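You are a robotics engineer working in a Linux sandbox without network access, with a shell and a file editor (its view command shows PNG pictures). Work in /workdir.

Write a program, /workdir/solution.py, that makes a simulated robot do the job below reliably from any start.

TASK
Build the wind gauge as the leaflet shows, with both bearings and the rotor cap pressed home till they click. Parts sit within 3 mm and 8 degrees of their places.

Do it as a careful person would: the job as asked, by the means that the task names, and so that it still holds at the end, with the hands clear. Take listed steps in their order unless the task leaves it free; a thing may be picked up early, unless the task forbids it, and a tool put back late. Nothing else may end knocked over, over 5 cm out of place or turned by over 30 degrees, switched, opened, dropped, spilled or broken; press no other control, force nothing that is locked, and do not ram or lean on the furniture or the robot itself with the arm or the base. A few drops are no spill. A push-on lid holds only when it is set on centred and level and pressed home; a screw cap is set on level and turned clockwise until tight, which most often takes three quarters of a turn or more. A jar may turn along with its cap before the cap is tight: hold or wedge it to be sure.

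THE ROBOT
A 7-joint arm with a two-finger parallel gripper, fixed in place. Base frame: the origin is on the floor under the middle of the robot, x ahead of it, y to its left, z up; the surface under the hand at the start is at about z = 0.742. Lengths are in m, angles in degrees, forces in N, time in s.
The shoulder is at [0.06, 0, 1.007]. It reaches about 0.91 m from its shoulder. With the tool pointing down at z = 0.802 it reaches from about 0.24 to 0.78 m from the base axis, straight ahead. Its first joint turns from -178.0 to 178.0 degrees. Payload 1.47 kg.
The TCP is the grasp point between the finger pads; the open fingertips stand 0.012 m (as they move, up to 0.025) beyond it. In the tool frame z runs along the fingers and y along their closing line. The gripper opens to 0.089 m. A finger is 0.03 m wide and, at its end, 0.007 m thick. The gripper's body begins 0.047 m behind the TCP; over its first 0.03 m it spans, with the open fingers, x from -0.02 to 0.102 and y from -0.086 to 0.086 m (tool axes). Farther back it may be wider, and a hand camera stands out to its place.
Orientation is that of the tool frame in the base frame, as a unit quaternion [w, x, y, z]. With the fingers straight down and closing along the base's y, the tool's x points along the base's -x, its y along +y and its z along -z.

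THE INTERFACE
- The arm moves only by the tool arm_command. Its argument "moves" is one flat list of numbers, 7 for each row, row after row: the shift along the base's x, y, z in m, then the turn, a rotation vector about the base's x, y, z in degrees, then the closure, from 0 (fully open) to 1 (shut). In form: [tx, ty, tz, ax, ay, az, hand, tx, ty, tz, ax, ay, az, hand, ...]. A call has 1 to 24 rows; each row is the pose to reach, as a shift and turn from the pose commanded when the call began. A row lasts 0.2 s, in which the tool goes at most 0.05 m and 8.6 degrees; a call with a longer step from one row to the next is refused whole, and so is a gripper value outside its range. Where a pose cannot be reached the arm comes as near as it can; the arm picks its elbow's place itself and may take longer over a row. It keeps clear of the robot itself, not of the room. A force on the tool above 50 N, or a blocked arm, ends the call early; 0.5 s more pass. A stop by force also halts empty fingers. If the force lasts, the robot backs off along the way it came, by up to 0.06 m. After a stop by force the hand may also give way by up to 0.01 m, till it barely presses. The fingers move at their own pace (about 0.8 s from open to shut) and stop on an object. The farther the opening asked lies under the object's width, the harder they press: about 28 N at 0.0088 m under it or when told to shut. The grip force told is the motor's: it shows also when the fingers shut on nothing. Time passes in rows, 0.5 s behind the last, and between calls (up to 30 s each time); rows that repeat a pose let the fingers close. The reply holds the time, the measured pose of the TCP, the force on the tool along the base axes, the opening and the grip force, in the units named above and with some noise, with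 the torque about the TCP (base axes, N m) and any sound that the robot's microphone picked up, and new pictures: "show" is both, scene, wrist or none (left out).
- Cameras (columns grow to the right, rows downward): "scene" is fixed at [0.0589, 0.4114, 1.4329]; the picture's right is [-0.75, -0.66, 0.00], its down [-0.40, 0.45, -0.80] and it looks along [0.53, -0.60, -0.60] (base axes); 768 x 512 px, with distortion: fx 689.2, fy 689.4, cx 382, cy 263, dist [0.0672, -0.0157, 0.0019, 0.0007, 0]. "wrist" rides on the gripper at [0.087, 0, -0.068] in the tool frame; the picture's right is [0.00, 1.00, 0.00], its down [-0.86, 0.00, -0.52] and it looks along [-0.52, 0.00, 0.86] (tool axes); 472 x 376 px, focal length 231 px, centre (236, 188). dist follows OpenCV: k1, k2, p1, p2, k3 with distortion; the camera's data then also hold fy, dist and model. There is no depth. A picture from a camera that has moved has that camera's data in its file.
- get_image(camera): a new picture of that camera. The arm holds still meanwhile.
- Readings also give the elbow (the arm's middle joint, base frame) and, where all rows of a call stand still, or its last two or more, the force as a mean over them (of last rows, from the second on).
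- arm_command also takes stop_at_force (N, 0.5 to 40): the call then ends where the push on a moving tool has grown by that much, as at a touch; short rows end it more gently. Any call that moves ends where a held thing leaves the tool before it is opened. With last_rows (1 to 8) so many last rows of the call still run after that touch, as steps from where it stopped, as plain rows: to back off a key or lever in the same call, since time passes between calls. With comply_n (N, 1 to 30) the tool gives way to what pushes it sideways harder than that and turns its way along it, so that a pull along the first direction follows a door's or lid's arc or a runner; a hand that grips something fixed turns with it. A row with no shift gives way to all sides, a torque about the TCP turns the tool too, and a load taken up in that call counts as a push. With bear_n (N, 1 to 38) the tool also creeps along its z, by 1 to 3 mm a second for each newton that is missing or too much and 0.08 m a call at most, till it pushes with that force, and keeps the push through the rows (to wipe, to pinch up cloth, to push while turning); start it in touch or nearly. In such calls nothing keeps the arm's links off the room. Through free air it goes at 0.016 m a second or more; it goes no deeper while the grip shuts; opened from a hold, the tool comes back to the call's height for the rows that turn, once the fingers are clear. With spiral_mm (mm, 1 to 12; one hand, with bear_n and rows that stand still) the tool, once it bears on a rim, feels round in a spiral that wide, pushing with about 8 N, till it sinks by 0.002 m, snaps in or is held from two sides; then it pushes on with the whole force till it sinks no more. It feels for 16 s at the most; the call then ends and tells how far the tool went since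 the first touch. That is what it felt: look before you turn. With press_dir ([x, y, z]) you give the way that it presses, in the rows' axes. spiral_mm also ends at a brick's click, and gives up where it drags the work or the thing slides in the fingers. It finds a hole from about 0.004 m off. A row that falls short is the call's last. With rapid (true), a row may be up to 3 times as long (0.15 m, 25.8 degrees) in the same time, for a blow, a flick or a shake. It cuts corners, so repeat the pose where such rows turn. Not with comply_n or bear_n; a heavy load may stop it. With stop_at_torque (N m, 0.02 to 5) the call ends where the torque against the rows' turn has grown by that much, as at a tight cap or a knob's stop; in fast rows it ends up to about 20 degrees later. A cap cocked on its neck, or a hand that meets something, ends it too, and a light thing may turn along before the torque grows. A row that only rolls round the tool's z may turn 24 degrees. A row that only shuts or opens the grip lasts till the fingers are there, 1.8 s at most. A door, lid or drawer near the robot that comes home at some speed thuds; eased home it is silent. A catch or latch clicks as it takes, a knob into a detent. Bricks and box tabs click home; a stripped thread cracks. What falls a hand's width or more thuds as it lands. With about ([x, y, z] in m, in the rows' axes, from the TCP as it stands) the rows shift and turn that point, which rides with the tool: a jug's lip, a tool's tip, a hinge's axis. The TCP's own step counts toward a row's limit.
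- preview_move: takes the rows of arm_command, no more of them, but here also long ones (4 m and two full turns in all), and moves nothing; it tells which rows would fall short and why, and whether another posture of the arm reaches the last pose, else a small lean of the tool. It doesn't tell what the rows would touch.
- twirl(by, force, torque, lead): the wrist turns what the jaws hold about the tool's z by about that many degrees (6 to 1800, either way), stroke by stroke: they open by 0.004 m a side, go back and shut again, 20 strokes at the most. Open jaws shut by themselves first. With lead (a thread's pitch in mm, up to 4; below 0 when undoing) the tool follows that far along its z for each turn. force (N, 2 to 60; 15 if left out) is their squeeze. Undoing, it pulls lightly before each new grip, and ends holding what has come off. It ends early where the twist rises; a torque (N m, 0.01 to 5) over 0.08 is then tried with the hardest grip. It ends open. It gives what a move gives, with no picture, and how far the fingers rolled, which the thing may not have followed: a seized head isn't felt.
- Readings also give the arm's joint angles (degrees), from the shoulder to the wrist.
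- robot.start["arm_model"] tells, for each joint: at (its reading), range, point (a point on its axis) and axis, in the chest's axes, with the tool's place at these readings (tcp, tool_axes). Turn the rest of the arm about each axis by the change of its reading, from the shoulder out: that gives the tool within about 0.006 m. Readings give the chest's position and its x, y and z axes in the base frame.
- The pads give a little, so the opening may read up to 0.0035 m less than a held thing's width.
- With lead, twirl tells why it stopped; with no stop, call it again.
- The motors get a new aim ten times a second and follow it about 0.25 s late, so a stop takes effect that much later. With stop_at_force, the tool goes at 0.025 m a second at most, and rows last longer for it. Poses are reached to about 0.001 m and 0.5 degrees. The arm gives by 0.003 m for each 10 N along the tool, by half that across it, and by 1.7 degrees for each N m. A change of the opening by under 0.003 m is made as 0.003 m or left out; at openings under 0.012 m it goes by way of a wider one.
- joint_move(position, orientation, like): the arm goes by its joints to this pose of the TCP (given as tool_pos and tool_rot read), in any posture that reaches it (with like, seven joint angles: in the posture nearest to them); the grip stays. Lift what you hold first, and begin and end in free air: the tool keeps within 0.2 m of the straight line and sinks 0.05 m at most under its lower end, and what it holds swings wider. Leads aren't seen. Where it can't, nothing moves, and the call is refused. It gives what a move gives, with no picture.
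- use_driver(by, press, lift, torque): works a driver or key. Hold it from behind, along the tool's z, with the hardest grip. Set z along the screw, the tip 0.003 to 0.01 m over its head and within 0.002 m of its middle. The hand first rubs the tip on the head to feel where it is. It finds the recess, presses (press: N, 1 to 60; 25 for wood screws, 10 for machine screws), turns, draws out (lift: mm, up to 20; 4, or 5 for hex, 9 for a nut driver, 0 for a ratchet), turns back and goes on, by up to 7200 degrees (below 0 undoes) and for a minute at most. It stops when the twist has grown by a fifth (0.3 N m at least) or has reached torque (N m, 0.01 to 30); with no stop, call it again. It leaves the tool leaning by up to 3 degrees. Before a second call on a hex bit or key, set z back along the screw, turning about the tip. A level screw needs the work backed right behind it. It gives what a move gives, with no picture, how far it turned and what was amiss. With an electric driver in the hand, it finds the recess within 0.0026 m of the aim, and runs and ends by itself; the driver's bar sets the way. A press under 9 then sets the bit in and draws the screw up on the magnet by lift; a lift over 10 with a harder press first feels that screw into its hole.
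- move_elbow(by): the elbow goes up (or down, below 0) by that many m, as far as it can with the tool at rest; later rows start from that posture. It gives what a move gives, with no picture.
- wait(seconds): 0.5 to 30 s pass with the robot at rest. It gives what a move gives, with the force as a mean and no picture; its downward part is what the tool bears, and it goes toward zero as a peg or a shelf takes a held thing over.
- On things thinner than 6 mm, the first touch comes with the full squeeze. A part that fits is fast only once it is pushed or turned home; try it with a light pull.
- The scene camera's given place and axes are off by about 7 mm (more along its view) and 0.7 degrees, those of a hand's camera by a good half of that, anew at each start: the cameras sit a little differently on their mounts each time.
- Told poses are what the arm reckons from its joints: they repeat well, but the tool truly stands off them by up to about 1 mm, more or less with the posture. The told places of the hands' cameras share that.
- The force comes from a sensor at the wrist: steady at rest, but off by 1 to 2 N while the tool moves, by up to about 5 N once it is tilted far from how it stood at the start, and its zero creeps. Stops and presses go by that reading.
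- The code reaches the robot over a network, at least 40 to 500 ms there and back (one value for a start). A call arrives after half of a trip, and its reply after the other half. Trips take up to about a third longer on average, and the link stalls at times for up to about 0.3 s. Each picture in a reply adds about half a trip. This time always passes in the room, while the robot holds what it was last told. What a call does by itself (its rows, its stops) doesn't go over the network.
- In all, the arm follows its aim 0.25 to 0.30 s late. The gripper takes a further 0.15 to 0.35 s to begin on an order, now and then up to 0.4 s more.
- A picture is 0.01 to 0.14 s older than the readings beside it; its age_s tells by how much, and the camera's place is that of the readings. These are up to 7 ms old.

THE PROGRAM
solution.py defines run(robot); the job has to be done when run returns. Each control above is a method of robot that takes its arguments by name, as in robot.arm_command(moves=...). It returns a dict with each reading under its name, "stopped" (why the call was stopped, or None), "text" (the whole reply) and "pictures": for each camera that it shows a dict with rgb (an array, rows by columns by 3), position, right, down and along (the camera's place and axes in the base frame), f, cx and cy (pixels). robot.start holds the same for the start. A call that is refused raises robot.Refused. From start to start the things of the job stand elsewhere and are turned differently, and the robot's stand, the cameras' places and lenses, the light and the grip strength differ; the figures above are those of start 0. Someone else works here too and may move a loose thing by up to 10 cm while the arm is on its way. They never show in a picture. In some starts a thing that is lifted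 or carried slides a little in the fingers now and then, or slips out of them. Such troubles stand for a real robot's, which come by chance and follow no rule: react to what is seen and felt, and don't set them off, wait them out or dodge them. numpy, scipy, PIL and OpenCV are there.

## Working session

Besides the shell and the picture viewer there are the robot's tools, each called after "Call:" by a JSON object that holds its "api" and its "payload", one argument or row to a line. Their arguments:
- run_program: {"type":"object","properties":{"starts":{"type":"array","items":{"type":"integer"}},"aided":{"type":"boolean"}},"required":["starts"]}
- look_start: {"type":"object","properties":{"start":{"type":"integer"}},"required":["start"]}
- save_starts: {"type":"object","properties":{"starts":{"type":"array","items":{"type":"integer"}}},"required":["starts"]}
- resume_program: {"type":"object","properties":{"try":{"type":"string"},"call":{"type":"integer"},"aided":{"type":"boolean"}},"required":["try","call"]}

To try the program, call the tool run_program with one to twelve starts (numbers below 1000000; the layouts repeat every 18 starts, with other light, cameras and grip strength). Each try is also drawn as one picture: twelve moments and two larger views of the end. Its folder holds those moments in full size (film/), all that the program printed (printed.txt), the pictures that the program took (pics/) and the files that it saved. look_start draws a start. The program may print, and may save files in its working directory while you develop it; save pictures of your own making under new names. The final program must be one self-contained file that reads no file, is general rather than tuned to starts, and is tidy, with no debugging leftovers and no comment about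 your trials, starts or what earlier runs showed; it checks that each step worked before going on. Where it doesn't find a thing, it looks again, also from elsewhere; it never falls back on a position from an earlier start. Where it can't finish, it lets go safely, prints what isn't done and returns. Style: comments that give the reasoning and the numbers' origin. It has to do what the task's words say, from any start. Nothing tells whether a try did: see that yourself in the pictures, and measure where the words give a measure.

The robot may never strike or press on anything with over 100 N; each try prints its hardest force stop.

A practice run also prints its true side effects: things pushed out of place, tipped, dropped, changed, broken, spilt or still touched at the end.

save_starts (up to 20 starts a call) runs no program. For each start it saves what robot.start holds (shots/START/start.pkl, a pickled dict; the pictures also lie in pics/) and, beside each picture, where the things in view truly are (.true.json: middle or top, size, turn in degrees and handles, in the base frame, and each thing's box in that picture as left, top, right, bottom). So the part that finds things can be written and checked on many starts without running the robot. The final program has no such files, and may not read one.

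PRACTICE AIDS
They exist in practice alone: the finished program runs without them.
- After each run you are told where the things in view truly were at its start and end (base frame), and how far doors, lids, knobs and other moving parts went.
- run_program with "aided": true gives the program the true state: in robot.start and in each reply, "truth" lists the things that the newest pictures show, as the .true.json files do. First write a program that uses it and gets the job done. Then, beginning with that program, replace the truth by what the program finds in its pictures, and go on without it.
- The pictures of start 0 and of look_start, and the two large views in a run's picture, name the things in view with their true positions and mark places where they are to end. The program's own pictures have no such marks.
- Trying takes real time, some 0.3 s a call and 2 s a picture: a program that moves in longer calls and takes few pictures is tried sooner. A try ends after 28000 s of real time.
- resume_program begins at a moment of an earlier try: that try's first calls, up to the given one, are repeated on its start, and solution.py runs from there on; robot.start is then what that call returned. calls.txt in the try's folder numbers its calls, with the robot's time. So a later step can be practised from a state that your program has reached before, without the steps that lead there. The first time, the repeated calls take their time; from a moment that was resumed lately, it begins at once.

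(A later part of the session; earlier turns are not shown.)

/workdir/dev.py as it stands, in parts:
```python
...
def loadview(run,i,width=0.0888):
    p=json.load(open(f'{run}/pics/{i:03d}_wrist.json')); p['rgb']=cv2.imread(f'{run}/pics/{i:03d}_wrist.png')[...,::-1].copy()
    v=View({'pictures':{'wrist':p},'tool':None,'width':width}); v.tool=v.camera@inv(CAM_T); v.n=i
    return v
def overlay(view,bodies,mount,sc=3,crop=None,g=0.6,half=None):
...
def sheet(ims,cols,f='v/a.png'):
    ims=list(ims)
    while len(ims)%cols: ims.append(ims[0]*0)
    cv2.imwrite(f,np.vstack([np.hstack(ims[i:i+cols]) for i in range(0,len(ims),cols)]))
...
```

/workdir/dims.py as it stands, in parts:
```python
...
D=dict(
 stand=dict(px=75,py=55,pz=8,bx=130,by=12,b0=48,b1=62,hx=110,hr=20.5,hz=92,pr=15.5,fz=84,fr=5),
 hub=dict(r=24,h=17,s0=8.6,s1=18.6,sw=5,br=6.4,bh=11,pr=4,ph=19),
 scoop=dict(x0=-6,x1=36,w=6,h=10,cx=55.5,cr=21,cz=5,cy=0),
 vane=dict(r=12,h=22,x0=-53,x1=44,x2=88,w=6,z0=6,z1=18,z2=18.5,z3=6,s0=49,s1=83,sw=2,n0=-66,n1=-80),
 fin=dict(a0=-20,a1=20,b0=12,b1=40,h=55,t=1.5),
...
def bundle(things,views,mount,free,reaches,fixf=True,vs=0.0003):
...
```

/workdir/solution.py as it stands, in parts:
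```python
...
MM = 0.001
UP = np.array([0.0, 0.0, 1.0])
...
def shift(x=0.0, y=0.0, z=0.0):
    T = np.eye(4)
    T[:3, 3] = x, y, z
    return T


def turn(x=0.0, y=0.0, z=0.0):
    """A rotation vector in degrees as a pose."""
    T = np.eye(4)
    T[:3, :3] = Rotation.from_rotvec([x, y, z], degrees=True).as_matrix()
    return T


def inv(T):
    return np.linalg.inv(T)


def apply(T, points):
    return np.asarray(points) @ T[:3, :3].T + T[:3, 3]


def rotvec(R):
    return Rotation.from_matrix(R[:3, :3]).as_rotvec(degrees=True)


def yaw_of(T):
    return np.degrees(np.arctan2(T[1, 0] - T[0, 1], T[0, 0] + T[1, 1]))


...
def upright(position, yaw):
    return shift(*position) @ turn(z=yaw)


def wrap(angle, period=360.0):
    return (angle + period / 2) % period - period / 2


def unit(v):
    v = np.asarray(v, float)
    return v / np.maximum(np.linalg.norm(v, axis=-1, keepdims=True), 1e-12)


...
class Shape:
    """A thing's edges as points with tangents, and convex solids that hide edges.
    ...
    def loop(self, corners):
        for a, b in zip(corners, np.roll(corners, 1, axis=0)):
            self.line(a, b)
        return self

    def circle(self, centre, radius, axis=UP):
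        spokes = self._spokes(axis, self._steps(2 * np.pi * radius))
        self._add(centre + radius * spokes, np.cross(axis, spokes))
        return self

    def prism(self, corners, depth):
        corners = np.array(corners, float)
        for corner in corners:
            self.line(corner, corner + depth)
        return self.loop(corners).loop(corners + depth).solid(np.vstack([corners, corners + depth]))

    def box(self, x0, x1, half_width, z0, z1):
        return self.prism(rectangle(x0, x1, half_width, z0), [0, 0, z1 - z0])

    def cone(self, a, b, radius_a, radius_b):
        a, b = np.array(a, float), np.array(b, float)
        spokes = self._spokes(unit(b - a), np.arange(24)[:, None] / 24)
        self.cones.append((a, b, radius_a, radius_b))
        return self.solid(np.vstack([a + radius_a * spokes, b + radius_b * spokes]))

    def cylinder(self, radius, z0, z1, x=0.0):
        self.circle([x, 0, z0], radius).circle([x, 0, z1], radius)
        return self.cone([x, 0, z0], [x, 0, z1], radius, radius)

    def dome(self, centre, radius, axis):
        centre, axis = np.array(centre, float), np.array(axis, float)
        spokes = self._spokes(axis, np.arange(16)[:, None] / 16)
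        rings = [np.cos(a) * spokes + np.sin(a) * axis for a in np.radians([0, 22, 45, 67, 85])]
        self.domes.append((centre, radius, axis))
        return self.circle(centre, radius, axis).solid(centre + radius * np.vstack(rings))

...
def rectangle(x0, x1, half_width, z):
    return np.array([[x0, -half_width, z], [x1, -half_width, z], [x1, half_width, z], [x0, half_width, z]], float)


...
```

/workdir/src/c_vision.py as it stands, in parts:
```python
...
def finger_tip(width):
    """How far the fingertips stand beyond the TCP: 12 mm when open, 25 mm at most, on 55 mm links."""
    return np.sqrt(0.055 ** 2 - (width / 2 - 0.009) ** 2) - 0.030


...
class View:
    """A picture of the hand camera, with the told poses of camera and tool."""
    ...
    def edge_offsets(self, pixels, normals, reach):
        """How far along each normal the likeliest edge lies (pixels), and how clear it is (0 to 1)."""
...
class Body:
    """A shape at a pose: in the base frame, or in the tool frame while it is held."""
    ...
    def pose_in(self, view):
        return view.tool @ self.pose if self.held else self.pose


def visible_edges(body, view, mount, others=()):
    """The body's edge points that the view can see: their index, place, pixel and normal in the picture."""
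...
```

```bash
cd /workdir && cat >> src/c_vision.py <<'EOF'
def fit(free, views, mount, scene=(), reaches=(5, 4, 3, 2, 2, 1.5), mount_doubt=None):
    """Move the bodies until their edges lie on those in the views; returns the camera's mount.

    free holds pairs of a body and the doubt about its present pose (mm along and degrees about
    its own axes). With mount_doubt the camera's place on the hand is fitted as well.
    """
    bodies = [body for body, _ in free]
    doubts = [doubt for _, doubt in free] + [mount_doubt or (0,) * 6]
    scale = np.tile([MM] * 3 + [np.pi / 180] * 3, len(doubts))
    prior = 1 / (np.maximum(np.concatenate(doubts), 1e-4) * scale) ** 2
    moved = np.zeros(len(prior))
    for reach in reaches:
        normal, pull = np.diag(prior), -prior * moved
        for view in views:
            for k, body in enumerate(bodies):
                _, points, pixels, normals = visible_edges(body, view, mount, [*bodies, *scene])
                if len(points) < 8:
                    continue
                offsets, weights = view.edge_offsets(pixels, normals, reach)
                weights /= (1 + (offsets / max(0.5, reach / 2.5)) ** 2) ** 2
                to_camera = inv(view.camera @ mount) @ body.pose_in(view)
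                ahead = apply(to_camera, points)
                by_camera = np.c_[normals, -(normals * ahead[:, :2]).sum(axis=1) / ahead[:, 2]]
                by_camera *= view.f / ahead[:, 2:]
                by_body = by_camera @ to_camera[:3, :3]
                J = np.zeros((len(points), len(prior)))
                J[:, 6 * k:6 * k + 6] = np.c_[by_body, np.cross(points, by_body)]
                J[:, -6:] = -np.c_[by_camera, np.cross(ahead, by_camera)]
                normal += J.T @ (J * weights[:, None])
                pull += J.T @ (weights * offsets)
        step = np.linalg.solve(normal, pull)
        moved += step
        steps = [shift(*s[:3]) @ turn(*np.degrees(s[3:])) for s in step.reshape(-1, 6)]
        for body, change in zip(bodies, steps):
            body.pose = body.pose @ change
        mount = mount @ steps[-1]
    return mount


def support(body, views, mount, scene=()):
    """The share of the body's visible edges that the views really show within a pixel."""
    found = []
    for view in views:
        _, _, pixels, normals = visible_edges(body, view, mount, scene)
        if len(pixels):
            offsets, clear = view.edge_offsets(pixels, normals, 2.5)
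            found.extend((np.abs(offsets) < 0.8) * np.minimum(2 * clear, 1))
    return float(np.mean(found)) if len(found) >= 20 else 0.0


EOF
cat > src/b_shapes.py <<'EOF'
def stand_shape():
    shape = Shape(3.0).box(-75, 75, 55, 0, 13).box(-129, 129, 11.2, 46, 62)
    shape.spacing = 1.5
    for x in (-110, 110):
        shape.cylinder(20, 62, 92, x).circle([x, 0, 92], 15.2)
    return shape


def bearing_shape():
    shape = Shape().cylinder(15, 0, 14)
    for radius in (12.4, 7.8, 4.8):
        shape.circle([0, 0, 14], radius)
    return shape


def hub_shape():
    shape = Shape().cylinder(23.9, -16, 0).cylinder(6, 0, 10).cylinder(3, 10, 18.2)
    for angle in (0, 120, 240):
        shape.loop(apply(turn(z=angle), rectangle(8.6, 18.4, 4.9, 0)))
    return shape


def scoop_shape():
    return Shape().box(-6, 34, 5.8, 0, 9).dome([54.8, 0, 4.4], 20.8, [0, 1, 0])


def cap_shape():
    shape = Shape().circle([0, 0, 0], 15).cone([0, 0, 0], [0, 0, 14.5], 15, 15)
    return shape.circle([0, 0, 16], 13.8)


def vane_shape():
    shape = Shape().cylinder(11.8, 0, 19.6).box(-50, 42, 5.9, 6, 17.8).box(42, 82, 5.9, 5.5, 18.2)
    return shape.loop(rectangle(46, 78, 1.9, 18.2))


def fin_shape():
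    return Shape().prism([[-20, -1.5, 0], [24, -1.5, 0], [40.5, -1.5, 55.5], [13, -1.5, 55.5]], [0, 3, 0])


EOF
cat > src/e_arm.py <<'EOF'
# ---------------------------------------------------------------- moving the arm

FULL_WIDTH = 0.0888
SHOULDER = np.array([0.06, 0.0, 1.007])


class Trouble(Exception):
    """A step did not go as planned."""


class Lost(Trouble):
    """The part is no longer between the fingers."""


def tool_pose(position, side, lean=0.0):
    """Fingers down with the camera toward the azimuth side; lean swings the fingertips that way."""
    return shift(*position) @ turn(z=side) @ turn(y=-lean) @ turn(x=180)


def bearing_of(position):
    return np.degrees(np.arctan2(position[1] - SHOULDER[1], position[0] - SHOULDER[0]))


def stretch(tool):
    """The distance from shoulder to wrist that a tool pose needs; the arm model allows 0.648 m.

    The wrist lies 0.247 m behind the TCP and 0.076 m off the tool's axis, on whichever side is nearest.
    """
    axis = tool[:3, 2]
    reach = tool[:3, 3] - 0.247 * axis - SHOULDER
    return np.hypot(reach @ axis, np.linalg.norm(reach - axis * (reach @ axis)) - 0.076)


def split_pose(tool):
    """Position, lean (a rotation vector) and roll, for moves that never cross the last joint's stop.

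    That stop is met with the camera turned toward the shoulder, so the roll is counted from the far side.
    """
    axis = np.cross(-UP, tool[:3, 2])
    lean = unit(axis) * np.degrees(np.arctan2(np.linalg.norm(axis), -tool[2, 2]))
    outward = bearing_of(tool[:3, 3])
    side = outward + wrap(yaw_of(turn(*-lean) @ tool @ turn(x=180)) - outward)
    return np.r_[tool[:3, 3], lean[:2], side]


def join_pose(values):
    return shift(*values[:3]) @ turn(*values[3:5]) @ turn(z=values[5]) @ turn(x=180)


class Arm:
    """Moves to absolute poses, and keeps track of the commanded pose that the rows count from."""

    def __init__(self, robot):
        self.robot = robot
        self.sounds = []
        self.closure = 1 - min(robot.start['width'] / FULL_WIDTH, 1.0)
        self._read(robot.start)
        self.aim = self.tool.copy()
        self.lens = inv(self.tool) @ View(self.reply).camera

    def _read(self, reply):
        w, x, y, z = reply['tool_rot']
        self.tool = shift(*reply['tool_pos'])
        self.tool[:3, :3] = Rotation.from_quat([x, y, z, w]).as_matrix()
        self.width, self.squeeze = reply['width'], reply['grip_force']
        self.force = np.array(reply.get('mean force', reply['ft_force']))
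        self.reply = dict(reply, tool=self.tool)
        if reply.get('heard'):
            self.sounds.append(str(reply['heard']))

    def send(self, poses, **options):
        """Run one row for each pose; True if a force or a lost part ended the call early."""
        rows = [[*(pose - self.aim)[:3, 3], *rotvec(pose @ inv(self.aim)), self.closure] for pose in poses]
        self._read(self.robot.arm_command(moves=[float(x) for row in rows for x in row], **options))
        stopped = bool(self.reply['stopped'])
        short = 'out of reach' in self.reply['text']
        self.aim = self.tool.copy() if stopped or short else poses[-1].copy()
        if short and not stopped and np.linalg.norm((poses[-1] - self.tool)[:3, 3]) > 3 * MM:
            raise Trouble('a pose is out of reach')
        return stopped

    def move(self, goal, step=0.04, swing=8.0, **options):
        """Go straight to the goal in rows of at most step m and swing degrees; True if stopped on the way."""
        a, b = split_pose(self.aim), split_pose(goal)
        rows = int(max(np.linalg.norm((b - a)[:3]) / step, 1.05 * np.linalg.norm((b - a)[3:]) / swing)) + 1
        while True:
            poses = [join_pose(a + (b - a) * k / rows) for k in range(rows + 1)]
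            if all(np.linalg.norm(rotvec(p @ inv(q))) < 8.5 for p, q in zip(poses, poses[1:])):
                break
            rows += 1
        return any(self.send(poses[k:k + 24], **options) for k in range(1, rows + 1, 24))

    def travel(self, goal, **options):
        """A move through what should be free air."""
        if self.move(goal, **options):
            raise Trouble('a move was stopped: ' + self.reply['stopped'])

    def rest(self, rows=2, **options):
        self.send([self.aim] * rows, **options)

    def nudge(self, by):
        """A small shift that ends at rest, so that the force reading is a steady mean."""
        return self.send([shift(*by) @ self.aim] * 3)

    def trim(self, goal, tolerance=0.25 * MM, tries=5):
        """Bring the measured pose sideways onto the goal; the joints move in steps worth up to 0.8 mm."""
        for _ in range(tries):
            miss = (goal - self.tool)[:3, 3] * [1, 1, 0]
            if np.linalg.norm(miss) < tolerance:
                return
            self.send([shift(*0.7 * miss) @ self.aim])

    def grip(self, width):
        self.closure = float(np.clip(1 - width / FULL_WIDTH, 0, 1))
        self.rest(3)

    def look(self):
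        self.rest(1, show='wrist')
        return View(self.reply)

    def swing_to(self, goal):
        """Go by the joints to the goal, with the elbow up and the last joint in the middle of its range."""
        x, y, z, w = Rotation.from_matrix(goal[:3, :3]).as_quat()
        like = [float(bearing_of(goal[:3, 3])), 0, 0, 100, 0, 70, 0]
        self._read(self.robot.joint_move(position=goal[:3, 3].tolist(), orientation=[w, x, y, z], like=like))
        self.aim = self.tool.copy()


EOF
cat > src/x_dbg.py <<'EOF'
def show(T): return f'{np.round(T[:3,3]*1000,2)} {np.round(rotvec(T),2)}'
def say(a,tag):
    r=a.reply
    print(tag,r['tool_pos'],'F',a.force,r['wrist_torque'],r['width'],r['grip_force'],(r['stopped'] or '')[:70],r.get('heard',''))
def truth(a,name):
    for t in a.reply.get('truth',[]):
        if any(n in t['name'] for n in name.split()): print('   T',t['name'],t['centre'],t['yaw'],t['tilt'],t['foot_top_z'])
EOF
cat src/[abcex]_*.py > solution.py; cat >> solution.py <<'EOF'
def run(robot):
    import pickle
    a=Arm(robot); views=[]
    a.swing_to(tool_pose([.45,-.2,1.05],-20))
    parts=[('fin',upright([.5541,-.4595,.7578],-90.9),[.016,0,.022],180,.003),
           ('vane',upright([.6291,-.4861,.7766],-90.8),[0,0,.005],0,.024),
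           ('scoop',upright([.5711,.1345,.7620],-95.2),[.016,0,.002],180,.012),
           ('hub',upright([.7007,.179,.7935],-95.2),[0,0,-.012],100,.048),
           ('cap',upright([.6014,.188,.746],-95.2),[0,0,.005],100,.03)]
    for n,P,g,side,w in parts:
        lean=22 if n=='vane' else 0
        G=P@tool_pose(g,side,lean)@shift(z=-finger_tip(w))
        print(n,stretch(G))
        a.travel(shift(z=.1)@G); a.grip(w+.02); a.travel(G,step=.02); a.trim(G); a.grip(0); say(a,'grip'); views.append((n,a.look())); truth(a,n)
        a.travel(shift(z=.03)@G,step=.004); say(a,'lift'); a.travel(shift(z=.1)@G); views.append((n,a.look())); truth(a,n)
        a.travel(tool_pose([.45,0,1.1],30))
        # in front of the scene camera, fingers pointing across its view
        S=shift(.27,.27,1.26)@turn(z=50)@turn(y=-85)@turn(x=180)
        try:
            a.travel(S@turn(z=-30)); a.rest(1,show='both')
            a.travel(S@turn(z=60)); a.rest(1,show='both')
            if n=='cap': a.travel(shift(.2,.3,1.28)@turn(z=100)@turn(y=-100)@turn(x=180)); a.rest(1,show='both')
        except Trouble as e: print(e,a.reply['text'])
        a.travel(tool_pose([.45,0,1.1],30))
        a.travel(shift(z=.1)@G);a.travel(shift(z=.032)@G); a.trim(G); a.move(G,step=.002,stop_at_force=4); say(a,'back'); a.grip(w+.01); a.travel(shift(z=.1)@G); a.look(); truth(a,n)
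    print(' '*1500)
EOF
```

```text
(no output)
```

Call:
{"api": "run_program", "payload": {
  "starts": [0],
  "aided": true
}}

```text
start 0: the program ran to its end; ended at 241 s after 135 calls; force stops 0; side effects: none; picture: runs/007_start0/film.png
truly, at the start (base frame, m): wind gauge arm middle [0.643, -0.187, 0.788], turned -95.0 degrees; rotor hub middle [0.701, 0.179, 0.781], turned -95.0 degrees; wind scoop middle [0.726, 0.086, 0.767], turned -95.0 degrees; wind scoop middle [0.651, 0.093, 0.767], turned -95.0 degrees; wind scoop middle [0.576, 0.099, 0.767], turned -95.0 degrees; wind vane middle [0.629, -0.489, 0.774], turned -91.0 degrees; tail fin middle [0.554, -0.471, 0.781], turned -91.0 degrees; sealed bearing middle [0.485, -0.449, 0.753], turned -91.0 degrees; sealed bearing middle [0.484, -0.524, 0.753], turned -91.0 degrees; rotor cap middle [0.602, 0.188, 0.754], turned -95.0 degrees; vane parts tray middle [0.559, -0.491, 0.759], turned -91.0 degrees
truly, at the end (base frame, m): wind gauge arm middle [0.643, -0.187, 0.788], turned -95.0 degrees; rotor hub middle [0.701, 0.179, 0.781], turned -95.0 degrees; wind scoop middle [0.725, 0.086, 0.767], turned -95.0 degrees; wind scoop middle [0.651, 0.092, 0.767], turned -95.0 degrees; wind scoop middle [0.575, 0.099, 0.767], turned -95.0 degrees; wind vane middle [0.629, -0.489, 0.774], turned -91.0 degrees; tail fin middle [0.555, -0.47, 0.781], turned -91.0 degrees; sealed bearing middle [0.485, -0.449, 0.753], turned -91.0 degrees; sealed bearing middle [0.484, -0.524, 0.753], turned -91.0 degrees; rotor cap middle [0.602, 0.188, 0.754], turned -96.0 degrees; rotor parts tray middle [0.645, 0.114, 0.759], turned -95.0 degrees; washing basket middle [0.918,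 0.118, 0.787], turned -97.0 degrees; teal t-shirt middle [0.928, 0.126, 0.781], its own corners (two of the hem, then the upper outer ends) [[0.849, 0.142, 0.747], [0.926, 0.15, 0.747], [0.932, 0.027, 0.747], [0.877, 0.207, 0.749]], the middle of its top edge [1.012, 0.062, 0.747], 17% lying open
0.093, 0.767] -95.0 0 [0.746, 0.788]
   T wind scoop [0.575, 0.1, 0.767] -95.0 0 [0.746, 0.788]
hub 0.590906488133409
grip [0.7004, 0.1788, 0.8049] F [-0.04  0.04 -0.33] [-0.01, -0.01, 0.01] 0.0468 27.1  
   T rotor hub [0.701, 0.179, 0.781] -95.0 1 [0.749, 0.813]
lift [0.7006, 0.1788, 0.8351] F [ 0.1 -0.1 -0.9] [0.02, 0.02, 0.01] 0.0468 28.0  
   T rotor hub [0.701, 0.179, 0.881] -95.0 1 [0.849, 0.912]
back [0.701, 0.1788, 0.8047] F [0.  0.2 0. ] [0.0, 0.01, 0.01] 0.0468 28.4  
   T rotor hub [0.701, 0.179, 0.781] -95.0 0 [0.75, 0.812]
cap 0.49735948841252436
grip [0.601, 0.1879, 0.7759] F [-0.31 -0.04 -0.22] [0.02, -0.06, 0.01] 0.0296 28.1  
   T rotor cap [0.602, 0.189, 0.754] -95.0 0 [0.746, 0.762]
lift [0.6013, 0.1874, 0.8059] F [ 0.3  0.3 -0.3] [-0.03, 0.05, 0.01] 0.0296 27.9  
   T rotor cap [0.602, 0.188, 0.854] -95.0 0 [0.846, 0.862]
back [0.6009, 0.1882, 0.7761] F [-0.2  0.2  0.6] [-0.03, -0.01, 0.01] 0.0296 27.7  
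   T rotor cap [0.602, 0.188, 0.754] -96.0 0 [0.746, 0.762]
```

```bash
cd /workdir && R=$(ls -d runs/* | tail -1); grep -v "tray\|0.726, 0.086\|0.651, 0.093" $R/printed.txt | cut -c1-250 | head -60; ls $R/pics/*scene.png
```

```text
fin 0.6111610997806822
grip [0.5538, -0.4755, 0.8046] F [ 0.04 -0.35 -0.04] [0.06, -0.02, 0.0] 0.0027 25.1  
   T tail fin [0.554, -0.47, 0.781] -91.0 0 [0.749, 0.814]
lift [0.5538, -0.4759, 0.8343] F [0.4 0.  0.1] [0.0, 0.06, 0.0] 0.0027 24.6  
   T tail fin [0.554, -0.471, 0.881] -91.0 0 [0.849, 0.914]
back [0.5535, -0.4758, 0.8047] F [0.3 0.1 0.3] [-0.01, 0.04, 0.01] 0.0027 25.3  
   T tail fin [0.554, -0.47, 0.781] -91.0 0 [0.749, 0.814]
vane 0.613595909229986
grip [0.629, -0.4769, 0.8051] F [-1.12  0.23 -1.99] [-0.13, -0.12, 0.06] 0.0235 28.3  
   T wind vane [0.63, -0.489, 0.774] -91.0 1 [0.748, 0.799]
lift [0.6286, -0.4766, 0.8348] F [-0.5  0.7 -2.8] [-0.21, -0.05, 0.04] 0.0235 27.6  
   T wind vane [0.629, -0.489, 0.874] -91.0 1 [0.848, 0.899]
back [0.6287, -0.477, 0.8051] F [-0.1  0.7 -1.7] [-0.21, -0.03, 0.03] 0.0235 27.5  
   T wind vane [0.629, -0.489, 0.774] -91.0 2 [0.748, 0.799]
scoop 0.4481937323214754
grip [0.5708, 0.1184, 0.7893] F [-0.24 -0.05  0.07] [0.03, -0.02, 0.01] 0.012 27.8  
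   T wind scoop [0.577, 0.099, 0.767] -95.0 1 [0.745, 0.788]
lift [0.5694, 0.1185, 0.8197] F [ 0.   0.1 -0.2] [0.0, 0.0, 0.01] 0.012 27.8  
   T wind scoop [0.575, 0.099, 0.867] -95.0 1 [0.846, 0.888]
back [0.5699, 0.1175, 0.7894] F [-0.1  0.3  0.5] [-0.08, -0.02, 0.01] 0.012 27.8  
   T wind scoop [0.725, 0.086, 0.767] -95.0 0 [0.746, 0.788]
   T wind scoop [0.575, 0.1, 0.767] -95.0 0 [0.746, 0.788]
hub 0.590906488133409
grip [0.7004, 0.1788, 0.8049] F [-0.04  0.04 -0.33] [-0.01, -0.01, 0.01] 0.0468 27.1  
   T rotor hub [0.701, 0.179, 0.781] -95.0 1 [0.749, 0.813]
lift [0.7006, 0.1788, 0.8351] F [ 0.1 -0.1 -0.9] [0.02, 0.02, 0.01] 0.0468 28.0  
   T rotor hub [0.701, 0.179, 0.881] -95.0 1 [0.849, 0.912]
back [0.701, 0.1788, 0.8047] F [0.  0.2 0. ] [0.0, 0.01, 0.01] 0.0468 28.4  
   T rotor hub [0.701, 0.179, 0.781] -95.0 0 [0.75, 0.812]
cap 0.49735948841252436
grip [0.601, 0.1879, 0.7759] F [-0.31 -0.04 -0.22] [0.02, -0.06, 0.01] 0.0296 28.1  
   T rotor cap [0.602, 0.189, 0.754] -95.0 0 [0.746, 0.762]
lift [0.6013, 0.1874, 0.8059] F [ 0.3  0.3 -0.3] [-0.03, 0.05, 0.01] 0.0296 27.9  
   T rotor cap [0.602, 0.188, 0.854] -95.0 0 [0.846, 0.862]
back [0.6009, 0.1882, 0.7761] F [-0.2  0.2  0.6] [-0.03, -0.01, 0.01] 0.0296 27.7  
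   T rotor cap [0.602, 0.188, 0.754] -96.0 0 [0.746, 0.762]
                                                                                                                                                                                                                                                          
runs/007_start0/pics/000_scene.png
runs/007_start0/pics/016_scene.png
runs/007_start0/pics/018_scene.png
runs/007_start0/pics/050_scene.png
runs/007_start0/pics/052_scene.png
runs/007_start0/pics/087_scene.png
runs/007_start0/pics/089_scene.png
runs/007_start0/pics/116_scene.png
runs/007_start0/pics/118_scene.png
runs/007_start0/pics/150_scene.png
runs/007_start0/pics/152_scene.png
runs/007_start0/pics/154_scene.png
```

```bash
cd /workdir && ls runs/007_start0/pics/*wrist.png | xargs -n1 basename | cut -c1-3 | xargs; python3 - <<'EOF'
from dev import *
R='runs/007_start0'
ims=[]
for i in (16,18,50,52,87,89,116,118,150,154):
    p=json.load(open(f'{R}/pics/{i:03d}_scene.json')); v=loadview(R,i)
    d=apply(v.tool,[0,0,.025])-p['position']; c=np.array([p['cx'],p['cy']])+p['f']*np.array([d@p['right'],d@p['down']])/(d@p['along'])
    im=cv2.getRectSubPix(cv2.imread(f'{R}/pics/{i:03d}_scene.png'),(180,180),tuple(map(float,c)))
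    ims.append(cv2.resize((255*(im/255.)**.6).astype(np.uint8),None,fx=1.8,fy=1.8,interpolation=cv2.INTER_CUBIC))
sheet(ims,5)
EOF
```

```text
000 008 011 016 018 033 042 046 050 052 067 079 083 087 089 103 109 112 116 118 131 143 146 150 152 154 162
```

View /workdir/v/a.png

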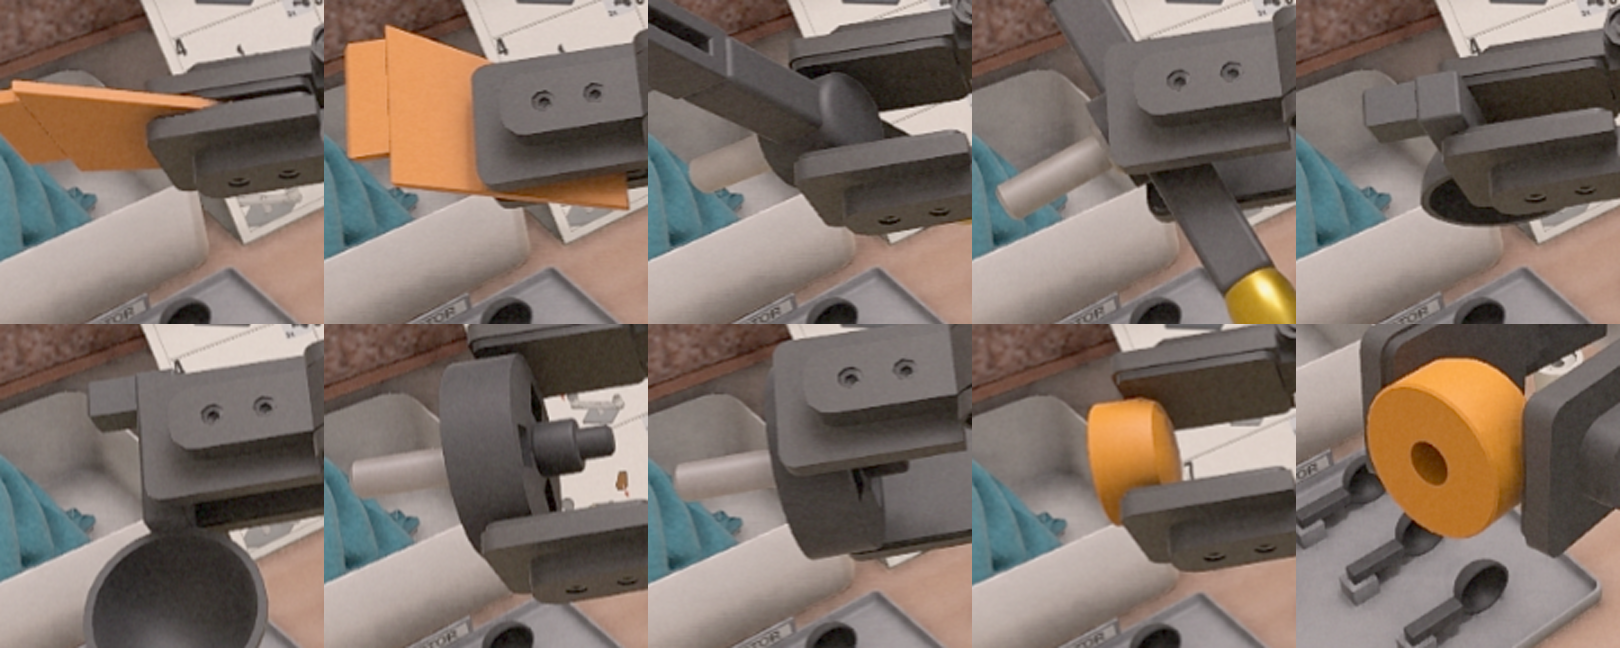

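```bash
cd /workdir && cat > dims2.py <<'EOF'
import dims
from dims import *
D0,mount,_=pickle.load(open('dims.pkl','rb')); D.update(D0)
D['vane'].update(x2=82,s0=46,s1=78,sr=4,sl=28); D['hub'].update(sr=4,sl=28); D['scoop'].update(p0=-5,p1=4,pw=4.2,pl=10)
D['fin'].update(t0=-16,t1=15,tl=9.5); D['cap']=dict(r=15,h=14.5,r2=13.8,h2=15.5,hr=3.7)
mk0=dims.mk
def mk(n,dd):
    d=type('D',(),dd)
    if n=='cap': return Shape().circle([0,0,0],d.r).cone([0,0,0],[0,0,d.h],d.r,d.r).circle([0,0,d.h2],d.r2).circle([0,0,0],d.hr)
    s=mk0(n,dd)
    if n=='vane': s.cylinder(d.sr,-d.sl,0)
    if n=='hub': s.cylinder(d.sr,-d.sl-d.h,-d.h)
    if n=='scoop': s.box(d.p0,d.p1,d.pw,-d.pl,0)
    if n=='fin': s.box(d.t0,d.t1,d.t,-d.tl,0)
    return s
dims.mk=mk
R='runs/007_start0'
def sceneview(i,w):
    p=json.load(open(f'{R}/pics/{i:03d}_scene.json')); im=cv2.imread(f'{R}/pics/{i:03d}_scene.png')[...,::-1]
    K=np.array([[p['f'],0,p['cx']],[0,p['fy'],p['cy']],[0,0,1]]); p['rgb']=cv2.undistort(im,K,np.array(p['dist']))
    v=View({'pictures':{'wrist':p},'tool':loadview(R,i).tool,'width':w}); v.n=i+1000; return v
def tool_pose(position, side, lean=0.0): return shift(*position) @ turn(z=side) @ turn(y=-lean) @ turn(x=180)
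parts=[('hub',[0,0,-.012],100,.048,(116,118),112),('fin',[.016,0,.022],180,.003,(16,18),11),('vane',[0,0,.005],0,.024,(50,52),46),('scoop',[.016,0,.002],180,.012,(87,89),83),('cap',[0,0,.005],100,.03,(150,152,154),146)]
ims=[]; ms=np.eye(4); TH=[];SV=[]
for n,g,side,w,sv,wv in parts:
    b=Body(mk(n,D[n]),inv(tool_pose(g,side,22 if n=='vane' else 0)@shift(z=-finger_tip(w))),True)
    v=loadview(R,wv,w); fit([(b,(1,1,1,1,1,1))],[v],mount); ims.append(overlay(v,[b],mount,3,apply(v.tool@b.pose,[0,0,0]),half=65))
    b.only=[1000+i for i in sv]; TH.append((n,b,[1e-6]*6)); SV+=[sceneview(i,w) for i in sv]
import io,contextlib
with contextlib.redirect_stdout(io.StringIO()):
    ms=bundle(TH,SV,ms,[],[25,20,20,15,15,10,10,8,6,6],vs=1e-6)
    TH=[(n,b,[.001]*3+[.02]*3) for n,b,_ in TH]
    free=[('vane',k) for k in 'x2 s0 s1 sr sl r h w'.split()]+[('hub',k) for k in 'sr sl h r br bh pr ph'.split()]+[('scoop',k) for k in 'p0 p1 pw pl w h cx cr cz'.split()]+[('fin',k) for k in 't0 t1 tl a1 b1 h'.split()]+[('cap',k) for k in 'r r2 h2 hr'.split()]
    ms=bundle(TH,SV,ms,free,[6,6,5,5,4,4,3,3,2,2,2],vs=.001)
for n in D: print(n,{k:round(float(x),2) for k,x in D[n].items() if (n,k) in free})
V={v.n:v for v in SV}
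for k,i in((0,116),(1,18),(2,52),(3,87),(3,89),(4,150),(4,154)): ims.append(overlay(V[1000+i],[TH[k][1]],ms,3,None)); c=V[1000+i].pixels(apply(inv(V[1000+i].camera@ms)@V[1000+i].tool@TH[k][1].pose,[0,0,-.005])); ims[-1]=cv2.getRectSubPix(ims[-1],(390,390),tuple(map(float,c*3)))
sheet(ims,4)
EOF
python3 dims2.py; sed -i 's/x2=88,w=6,z0=6,z1=18,z2=18.5,z3=6,s0=49,s1=83/x2=82,w=6,z0=6,z1=18,z2=18.5,z3=6,s0=46,s1=78/' dims.py; cp v/a.png v/b.png; python3 dims.py | grep ^vane
```

```text
stand {}
hub {'r': 24.0, 'h': 15.99, 'br': 6.72, 'bh': 10.0, 'pr': 3.92, 'ph': 18.27, 'sr': 4.66, 'sl': 26.9}
scoop {'w': 5.56, 'h': 9.86, 'cx': 55.01, 'cr': 20.9, 'cz': 4.75, 'p0': -5.7, 'p1': 3.73, 'pw': 4.71, 'pl': 11.6}
vane {'r': 12.09, 'h': 18.95, 'x2': 82.96, 'w': 5.75, 's0': 46.82, 's1': 78.73, 'sr': 4.64, 'sl': 27.36}
fin {'a1': 23.93, 'b1': 40.15, 'h': 54.95, 't0': -15.58, 't1': 15.85, 'tl': 9.48}
bearing {}
cap {'r': 14.87, 'r2': 13.48, 'h2': 14.43, 'hr': 4.22}
tray {}
vane {'r': 11.75, 'h': 19.37, 'x0': -49.78, 'x1': 41.77, 'x2': 82.81, 'w': 5.88, 'z0': 5.88, 'z1': 17.71, 'z2': 18.16, 'z3': 5.37, 's0': 46.05, 's1': 78.6, 'sw': 1.83, 'n0': -66.0, 'n1': -80.0}
vane [ 629.11 -486.07  775.64] [  0.93   0.93 -90.74]
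```

View /workdir/v/b.png

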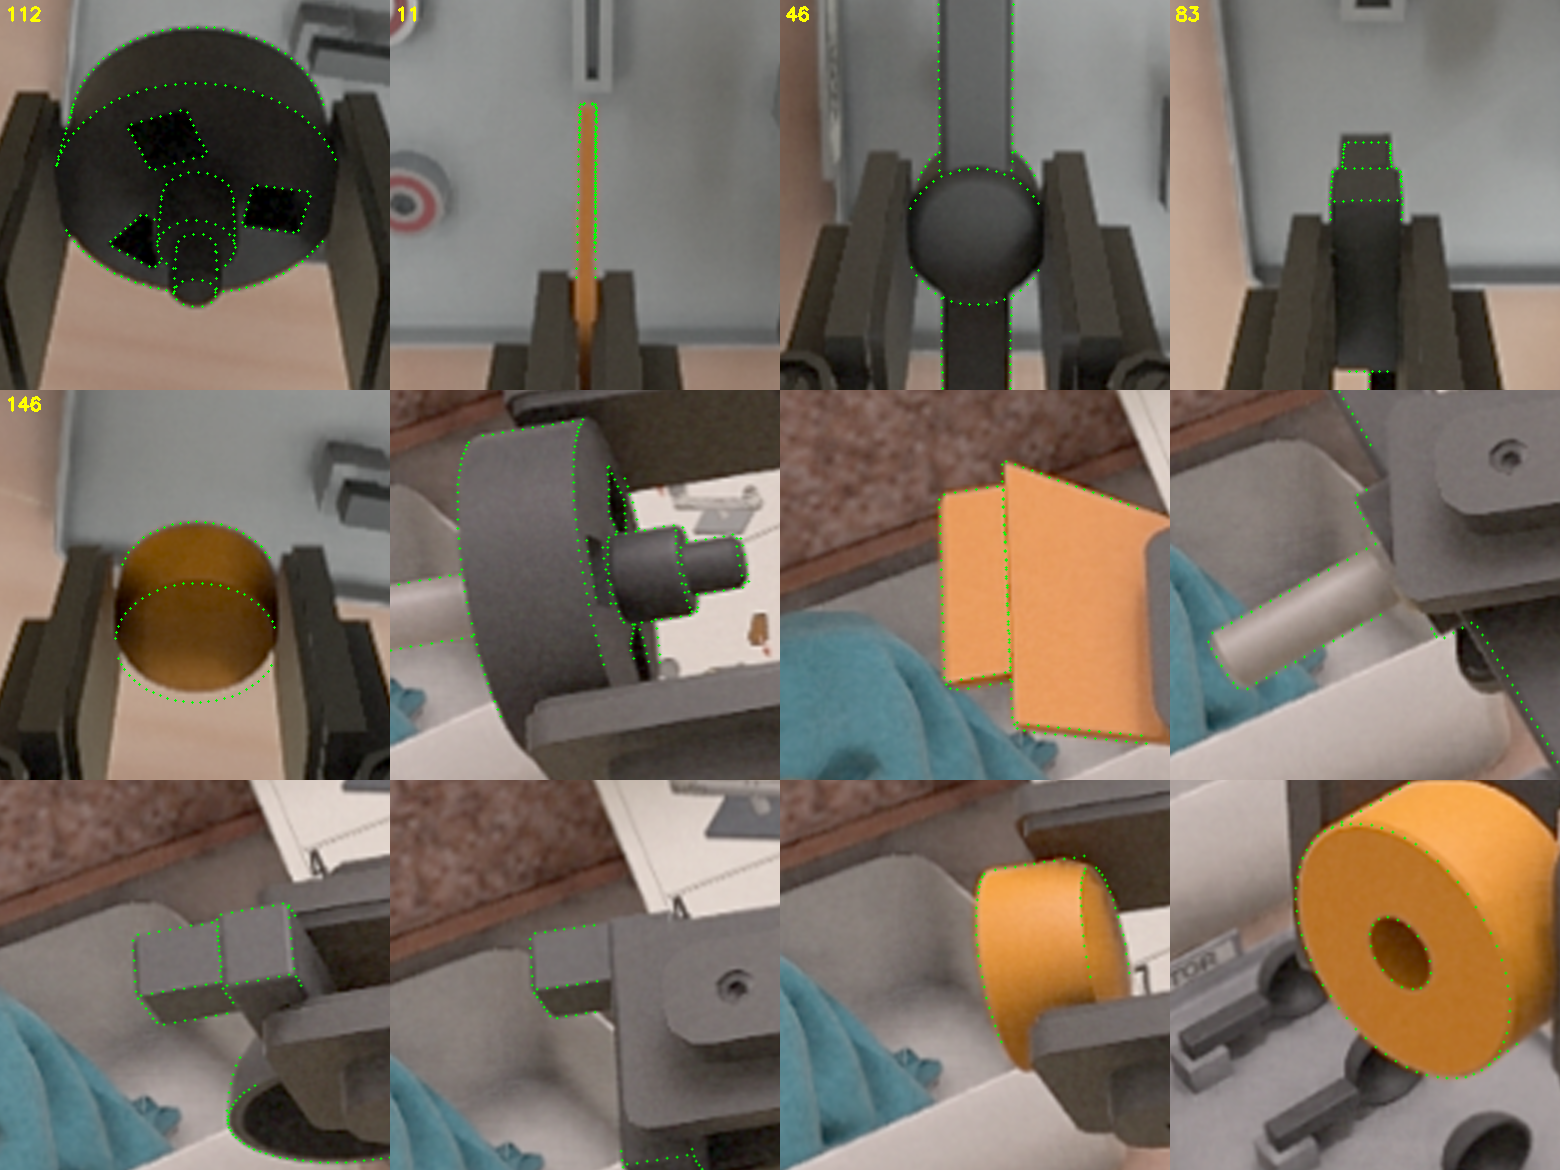

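```bash
cd /workdir && cat > src/b_shapes.py <<'EOF'
# The kit's parts. All sizes are in mm, measured by fitting these models to close pictures.
# Each part's x runs along the gauge's arm, from its SPEED end to its DIRECTION end.

def stand_shape():
    """Origin on the table, under the middle of the arm."""
    shape = Shape(3.0).box(-75, 75, 55, 0, 13).box(-129, 129, 11.2, 46, 62)
    shape.spacing = 1.5
    for x in (-110, 110):
        shape.cylinder(20, 62, 92, x).circle([x, 0, 92], 15.2)
    return shape


def bearing_shape():
    """Origin in the middle of the lower face."""
    shape = Shape().cylinder(15, 0, 14)
    for radius in (12.4, 7.8, 4.9):
        shape.circle([0, 0, 14], radius)
    return shape


def hub_shape():
    """Origin in the middle of the face with the three sockets."""
    shape = Shape().cylinder(23.9, -15.9, 0).cylinder(4.7, -43.5, -16)
    shape.circle([0, 0, 0], 6.9).cone([0, 0, 0], [0, 0, 9.3], 6.9, 6.9).circle([0, 0, 9.8], 6.4)
    shape.cone([0, 0, 10], [0, 0, 17.6], 3.9, 3.9).circle([0, 0, 18.1], 3.4)
    for angle in (0, 120, 240):
        shape.loop(apply(turn(z=angle), rectangle(8.55, 18.4, 4.9, 0)))
    return shape


def scoop_shape():
    """Origin where the peg meets the bar."""
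    shape = Shape(1.0).box(-4.9, 35, 5.8, 0.4, 9.6).box(-4.7, 4.7, 4.7, -11.6, 0)
    return shape.dome([55.8, 0, 4.9], 20.8, [0, 1, 0])


def cap_shape():
    """Origin in the middle of the lower face."""
    shape = Shape().circle([0, 0, 0], 14.9).cone([0, 0, 0], [0, 0, 12.5], 15, 15)
    return shape.circle([0, 0, 14.5], 13.6)


def vane_shape():
    """Origin where the shaft meets the boss."""
    shape = Shape().cylinder(11.8, 0, 19.4).cylinder(4.7, -27.5, 0)
    shape.box(-49.8, 41.8, 5.9, 6, 17.8).box(41.8, 82.8, 5.9, 5.5, 18.1)
    shape.cone([-50, 0, 12], [-61, 0, 12], 7.3, 7.3).cone([-63, 0, 12], [-78, 0, 12], 7.0, 0.5)
    shape.spacing = 1.0
    return shape.loop(rectangle(46.05, 78.55, 1.85, 18.1))


def fin_shape():
    """Origin where the middle of the tab meets the blade."""
    blade = [[-20.1, -1.5, 0], [23.8, -1.5, 0], [40.2, -1.5, 55.3], [12.9, -1.5, 55.3]]
    return Shape(1.0).prism(blade, [0, 3, 0]).box(-15.7, 15.7, 1.5, -9.5, 0)


EOF
cat > exp1.py <<'EOF'
def view_pose(arm,target,dist,side,lean):
    T=tool_pose([0,0,0],side,lean); return shift(*(target-apply(T@arm.lens,[0,0,dist])))@T
def run(robot):
    a=Arm(robot); mount=shift(.00343,.00121,-.00422)@turn(.37,.11,-.16)
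    a.swing_to(tool_pose([.45,-.2,1.05],-20))
    stand=Body(stand_shape(),upright([.6423,-.1867,.7412],-95.2))
    built={'stand':stand}
    def inspect(b,doubt):
        vs=[]
        for side,lean in((0,31),(-70,10)):
            a.travel(view_pose(a,apply(b.pose,[0.03*(b is built.get('vane')),0,.015]),.16,side,lean)); vs.append(a.look())
        fit([(stand,(3,3,1,0,0,2))]+[(b,doubt)],vs,mount,built.values()); print('  inspect',show(inv(stand.pose)@b.pose),round(support(b,vs,mount,built.values()),2))
    parts=[('bearing1',bearing_shape(),upright([.4843,-.4489,.7455],-91),[0,0,.0075],90,0,.03,'stand',shift(-.11,0,.088),4),
           ('bearing2',bearing_shape(),upright([.4833,-.5241,.7455],-91),[0,0,.0075],90,0,.03,'stand',shift(.11,0,.088),4),
           ('hub',hub_shape(),upright([.7007,.179,.7932],-95.2),[0,0,-.012],100,0,.048,'bearing1',shift(z=.030),27.5),
           ('scoop1',scoop_shape(),upright([.5711,.1355,.7615],-95.2),[.018,0,.002],180,0,.012,'hub',shift(.0135),11.6),
           ('scoop2',scoop_shape(),upright([.6458,.1286,.7615],-95.2),[.018,0,.002],180,0,.012,'hub',turn(z=-120)@shift(.0135),11.6),
           ('scoop3',scoop_shape(),upright([.7207,.1218,.7615],-95.2),[.018,0,.002],180,0,.012,'hub',turn(z=120)@shift(.0135),11.6),
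           ('cap',cap_shape(),upright([.6014,.188,.7455],-95.2),[0,0,.004],100,0,.03,'hub',shift(z=.011),7.3),
           ('vane',vane_shape(),upright([.6291,-.4861,.7762],-90.8),[0,0,.007],0,22,.024,'bearing2',shift(z=.014),27.5),
           ('fin',fin_shape(),upright([.5541,-.4595,.7575],-90.9),[.016,0,.022],180,0,.003,'vane',shift(.0623,0,.0181),9.5)]
    for n,shape,P,g,side,lean,w,par,seat,depth in parts:
        print('==',n,a.reply['clock']); nm=n.strip('123'); b=Body(shape,P); par=built[par]
        grasp=tool_pose(g,side,lean)@shift(z=-finger_tip(w)); G=P@grasp
        a.travel(shift(z=.97-G[2,3])@G); a.grip(w+.02); a.travel(G,step=.02); a.trim(G); a.grip(0)
        a.travel(shift(z=.03)@G,step=.004); a.travel(shift(z=.97-G[2,3])@G)
        b.pose=inv(grasp); b.held=True
        def goal(h): 
            S=par.pose@seat; return shift(z=(depth+h)*MM)@upright(S[:3,3],yaw_of(S))@inv(b.pose)
        a.travel(shift(z=.97-goal(0)[2,3])@goal(0)); vs=[]
        for h in (25,4):
            a.travel(goal(h)); vs.append(a.look())
            rd=0 if nm in('bearing','cap') else 1
            fit([(b,(1,.3 if side in(0,180) else 1,.3,.5,.5,rd)),(par,(2,2,.3,0,0,0 if nm in('hub','vane') else 3))],vs,mount,built.values())
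            print('  held',show(grasp@b.pose),'par',show(par.pose))
        offs=[(0,0)] if n in('bearing2','scoop3') else [(1.5,0),(-1.5,0),(0,1.5),(0,-1.5),(.8,0),(-.8,0),(0,.8),(0,-.8),(0,0)]
        for o in offs:
            d=(par.pose@seat)[:3,:2]@o*MM
            a.travel(shift(*d)@goal(1.5)); a.trim(shift(*d)@goal(1.5)); a.rest(3); f0=a.force; out=''
            for k in range(5):
                a.nudge([0,0,-MM]); e=(par.pose@seat)[:3,:3].T@(a.tool-goal(0))[:3,3]/MM; f=(par.pose@seat)[:3,:3].T@(a.force-f0)
                if k==1 or k==4 or f[2]>4: out+=f' {e.round(1)}F{f.round(1)}'
                if f[2]>4: break
            print('  ',o,out)
            if o!=(0,0): a.travel(shift(z=.006)@a.aim)
        a.move(shift(z=-(depth+1)*MM)@a.aim,step=.0015,stop_at_force=5); print('  end',((a.tool-goal(0))[:3,3]/MM).round(1),a.sounds)
        b.pose=a.tool@b.pose; b.held=False; built[n]=b
        a.grip(w+.012); a.travel(shift(z=.05)@a.aim,step=.01)
        if nm in('bearing','cap'):
            a.grip(0); T=tool_pose(apply(b.pose,[0,0,.015+finger_tip(0)]),0); a.travel(shift(z=.003)@T); a.rest(3); f0=a.force; a.sounds=[]
            for k in range(16):
                f=a.force-f0; a.nudge([f[0]*.15*MM,f[1]*.15*MM,-1.3*MM]); print('   press',((a.tool-T)[:3,3]/MM).round(1),((a.aim-T)[:3,3]/MM).round(1),(a.force-f0).round(1),a.sounds)
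                if a.sounds or (a.force-f0)[2]>38: break
            a.travel(shift(z=.04)@T,step=.005)
        a.grip(.0888); inspect(b,(2,2,2,1,1,0 if nm in('bearing','cap') else 5)); 
        for t in a.reply['truth']:
            if t['centre'][2]>.82 and 'leaf' not in t['name'] and (nm=='bearing' or 'bearing' not in t['name']): print('   T',t['name'],t['centre'],t['yaw'],t['tilt'],t['foot_top_z'])
        a.travel(shift(z=.97-a.aim[2,3])@a.aim)
    print(' '*1500)
EOF
cat src/[abcex]_*.py exp1.py > solution.py
```

```text
(no output)
```

Call:
{"api": "run_program", "payload": {
  "starts": [0],
  "aided": true
}}

```text
start 0: the program ran to its end; ended at 1244 s after 1022 calls; force stops 0; side effects: none; picture: runs/008_start0/film.png
truly, at the start (base frame, m): wind gauge arm middle [0.643, -0.187, 0.788], turned -95.0 degrees; rotor hub middle [0.701, 0.179, 0.781], turned -95.0 degrees; wind scoop middle [0.726, 0.086, 0.767], turned -95.0 degrees; wind scoop middle [0.651, 0.093, 0.767], turned -95.0 degrees; wind scoop middle [0.576, 0.099, 0.767], turned -95.0 degrees; wind vane middle [0.629, -0.489, 0.774], turned -91.0 degrees; tail fin middle [0.554, -0.471, 0.781], turned -91.0 degrees; sealed bearing middle [0.485, -0.449, 0.753], turned -91.0 degrees; sealed bearing middle [0.484, -0.524, 0.753], turned -91.0 degrees; rotor cap middle [0.602, 0.188, 0.754], turned -95.0 degrees; vane parts tray middle [0.559, -0.491, 0.759], turned -91.0 degrees
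truly, at the end (base frame, m): wind gauge arm middle [0.643, -0.187, 0.788], turned -95.0 degrees; rotor hub middle [0.653, -0.077, 0.849], turned -93.0 degrees; wind scoop middle [0.694, -0.048, 0.866], turned 27.0 degrees; wind scoop middle [0.607, -0.056, 0.866], turned 147.0 degrees; wind scoop middle [0.657, -0.128, 0.866], turned -93.0 degrees; wind vane middle [0.633, -0.299, 0.841], turned -96.0 degrees; tail fin middle [0.625, -0.374, 0.883], turned -96.0 degrees; sealed bearing middle [0.653, -0.077, 0.837], turned -94.0 degrees; sealed bearing middle [0.633, -0.296, 0.836], turned -95.0 degrees; rotor cap middle [0.653, -0.077, 0.88], turned -97.0 degrees; vane parts tray middle [0.559, -0.49, 0.759], turned -91.0 degrees; wind gauge leaflet middle [0.848, -0.257, 0.874], turned -98.0 degrees

   (0, -1.5)  [-0.4 -1.2 -0.6]F[ 0.1  0.3 -0.1] [ 0.7 -1.5 -2.1]F[1.5 0.3 2.6]
   (0.8, 0)  [ 0.8  0.1 -0.5]F[0.3 0.2 0.5] [ 1.   0.1 -2.6]F[0.2 0.1 1.3]
   (-0.8, 0)  [-1.5  0.3 -0.2]F[ 0.1 -0.   0.3] [-1.1  0.4 -1.5]F[ 0.6 -0.2  3.6]
   (0, 0.8)  [ 0.4 -0.  -0.6]F[0.4 0.  0.1] [ 0.9  0.7 -2.3]F[ 2.2 -0.5  2.1]
   (0, -0.8)  [-0.7 -0.9 -0.2]F[-0.1  0.3  0.1] [ 0.4 -0.7 -2.3]F[1.6 0.5 2.7]
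   (0, 0)  [-0.6 -0.5 -1. ]F[-0.1 -0.1  0.3] [ 0.7 -0.1 -2.4]F[1.  0.1 2.7]
  end [-0.2 -0.9 -2.6] ['snap']
  inspect [ 1.7228e+02 -1.4000e-01  1.2075e+02] [0.17 0.98 0.81] 0.86
   T rotor hub [0.653, -0.077, 0.849] -93.0 0 [0.818, 0.88]
   T wind scoop [0.694, -0.048, 0.866] 27.0 2 [0.844, 0.888]
   T wind scoop [0.607, -0.056, 0.866] 147.0 2 [0.844, 0.888]
   T wind scoop [0.657, -0.128, 0.866] -93.0 2 [0.844, 0.888]
   T wind vane [0.633, -0.299, 0.841] -96.0 3 [0.813, 0.869]
   T tail fin [0.625, -0.374, 0.883] -96.0 10 [0.846, 0.921]
   T rotor cap [0.653, -0.077, 0.88] -97.0 0 [0.872, 0.888]
```

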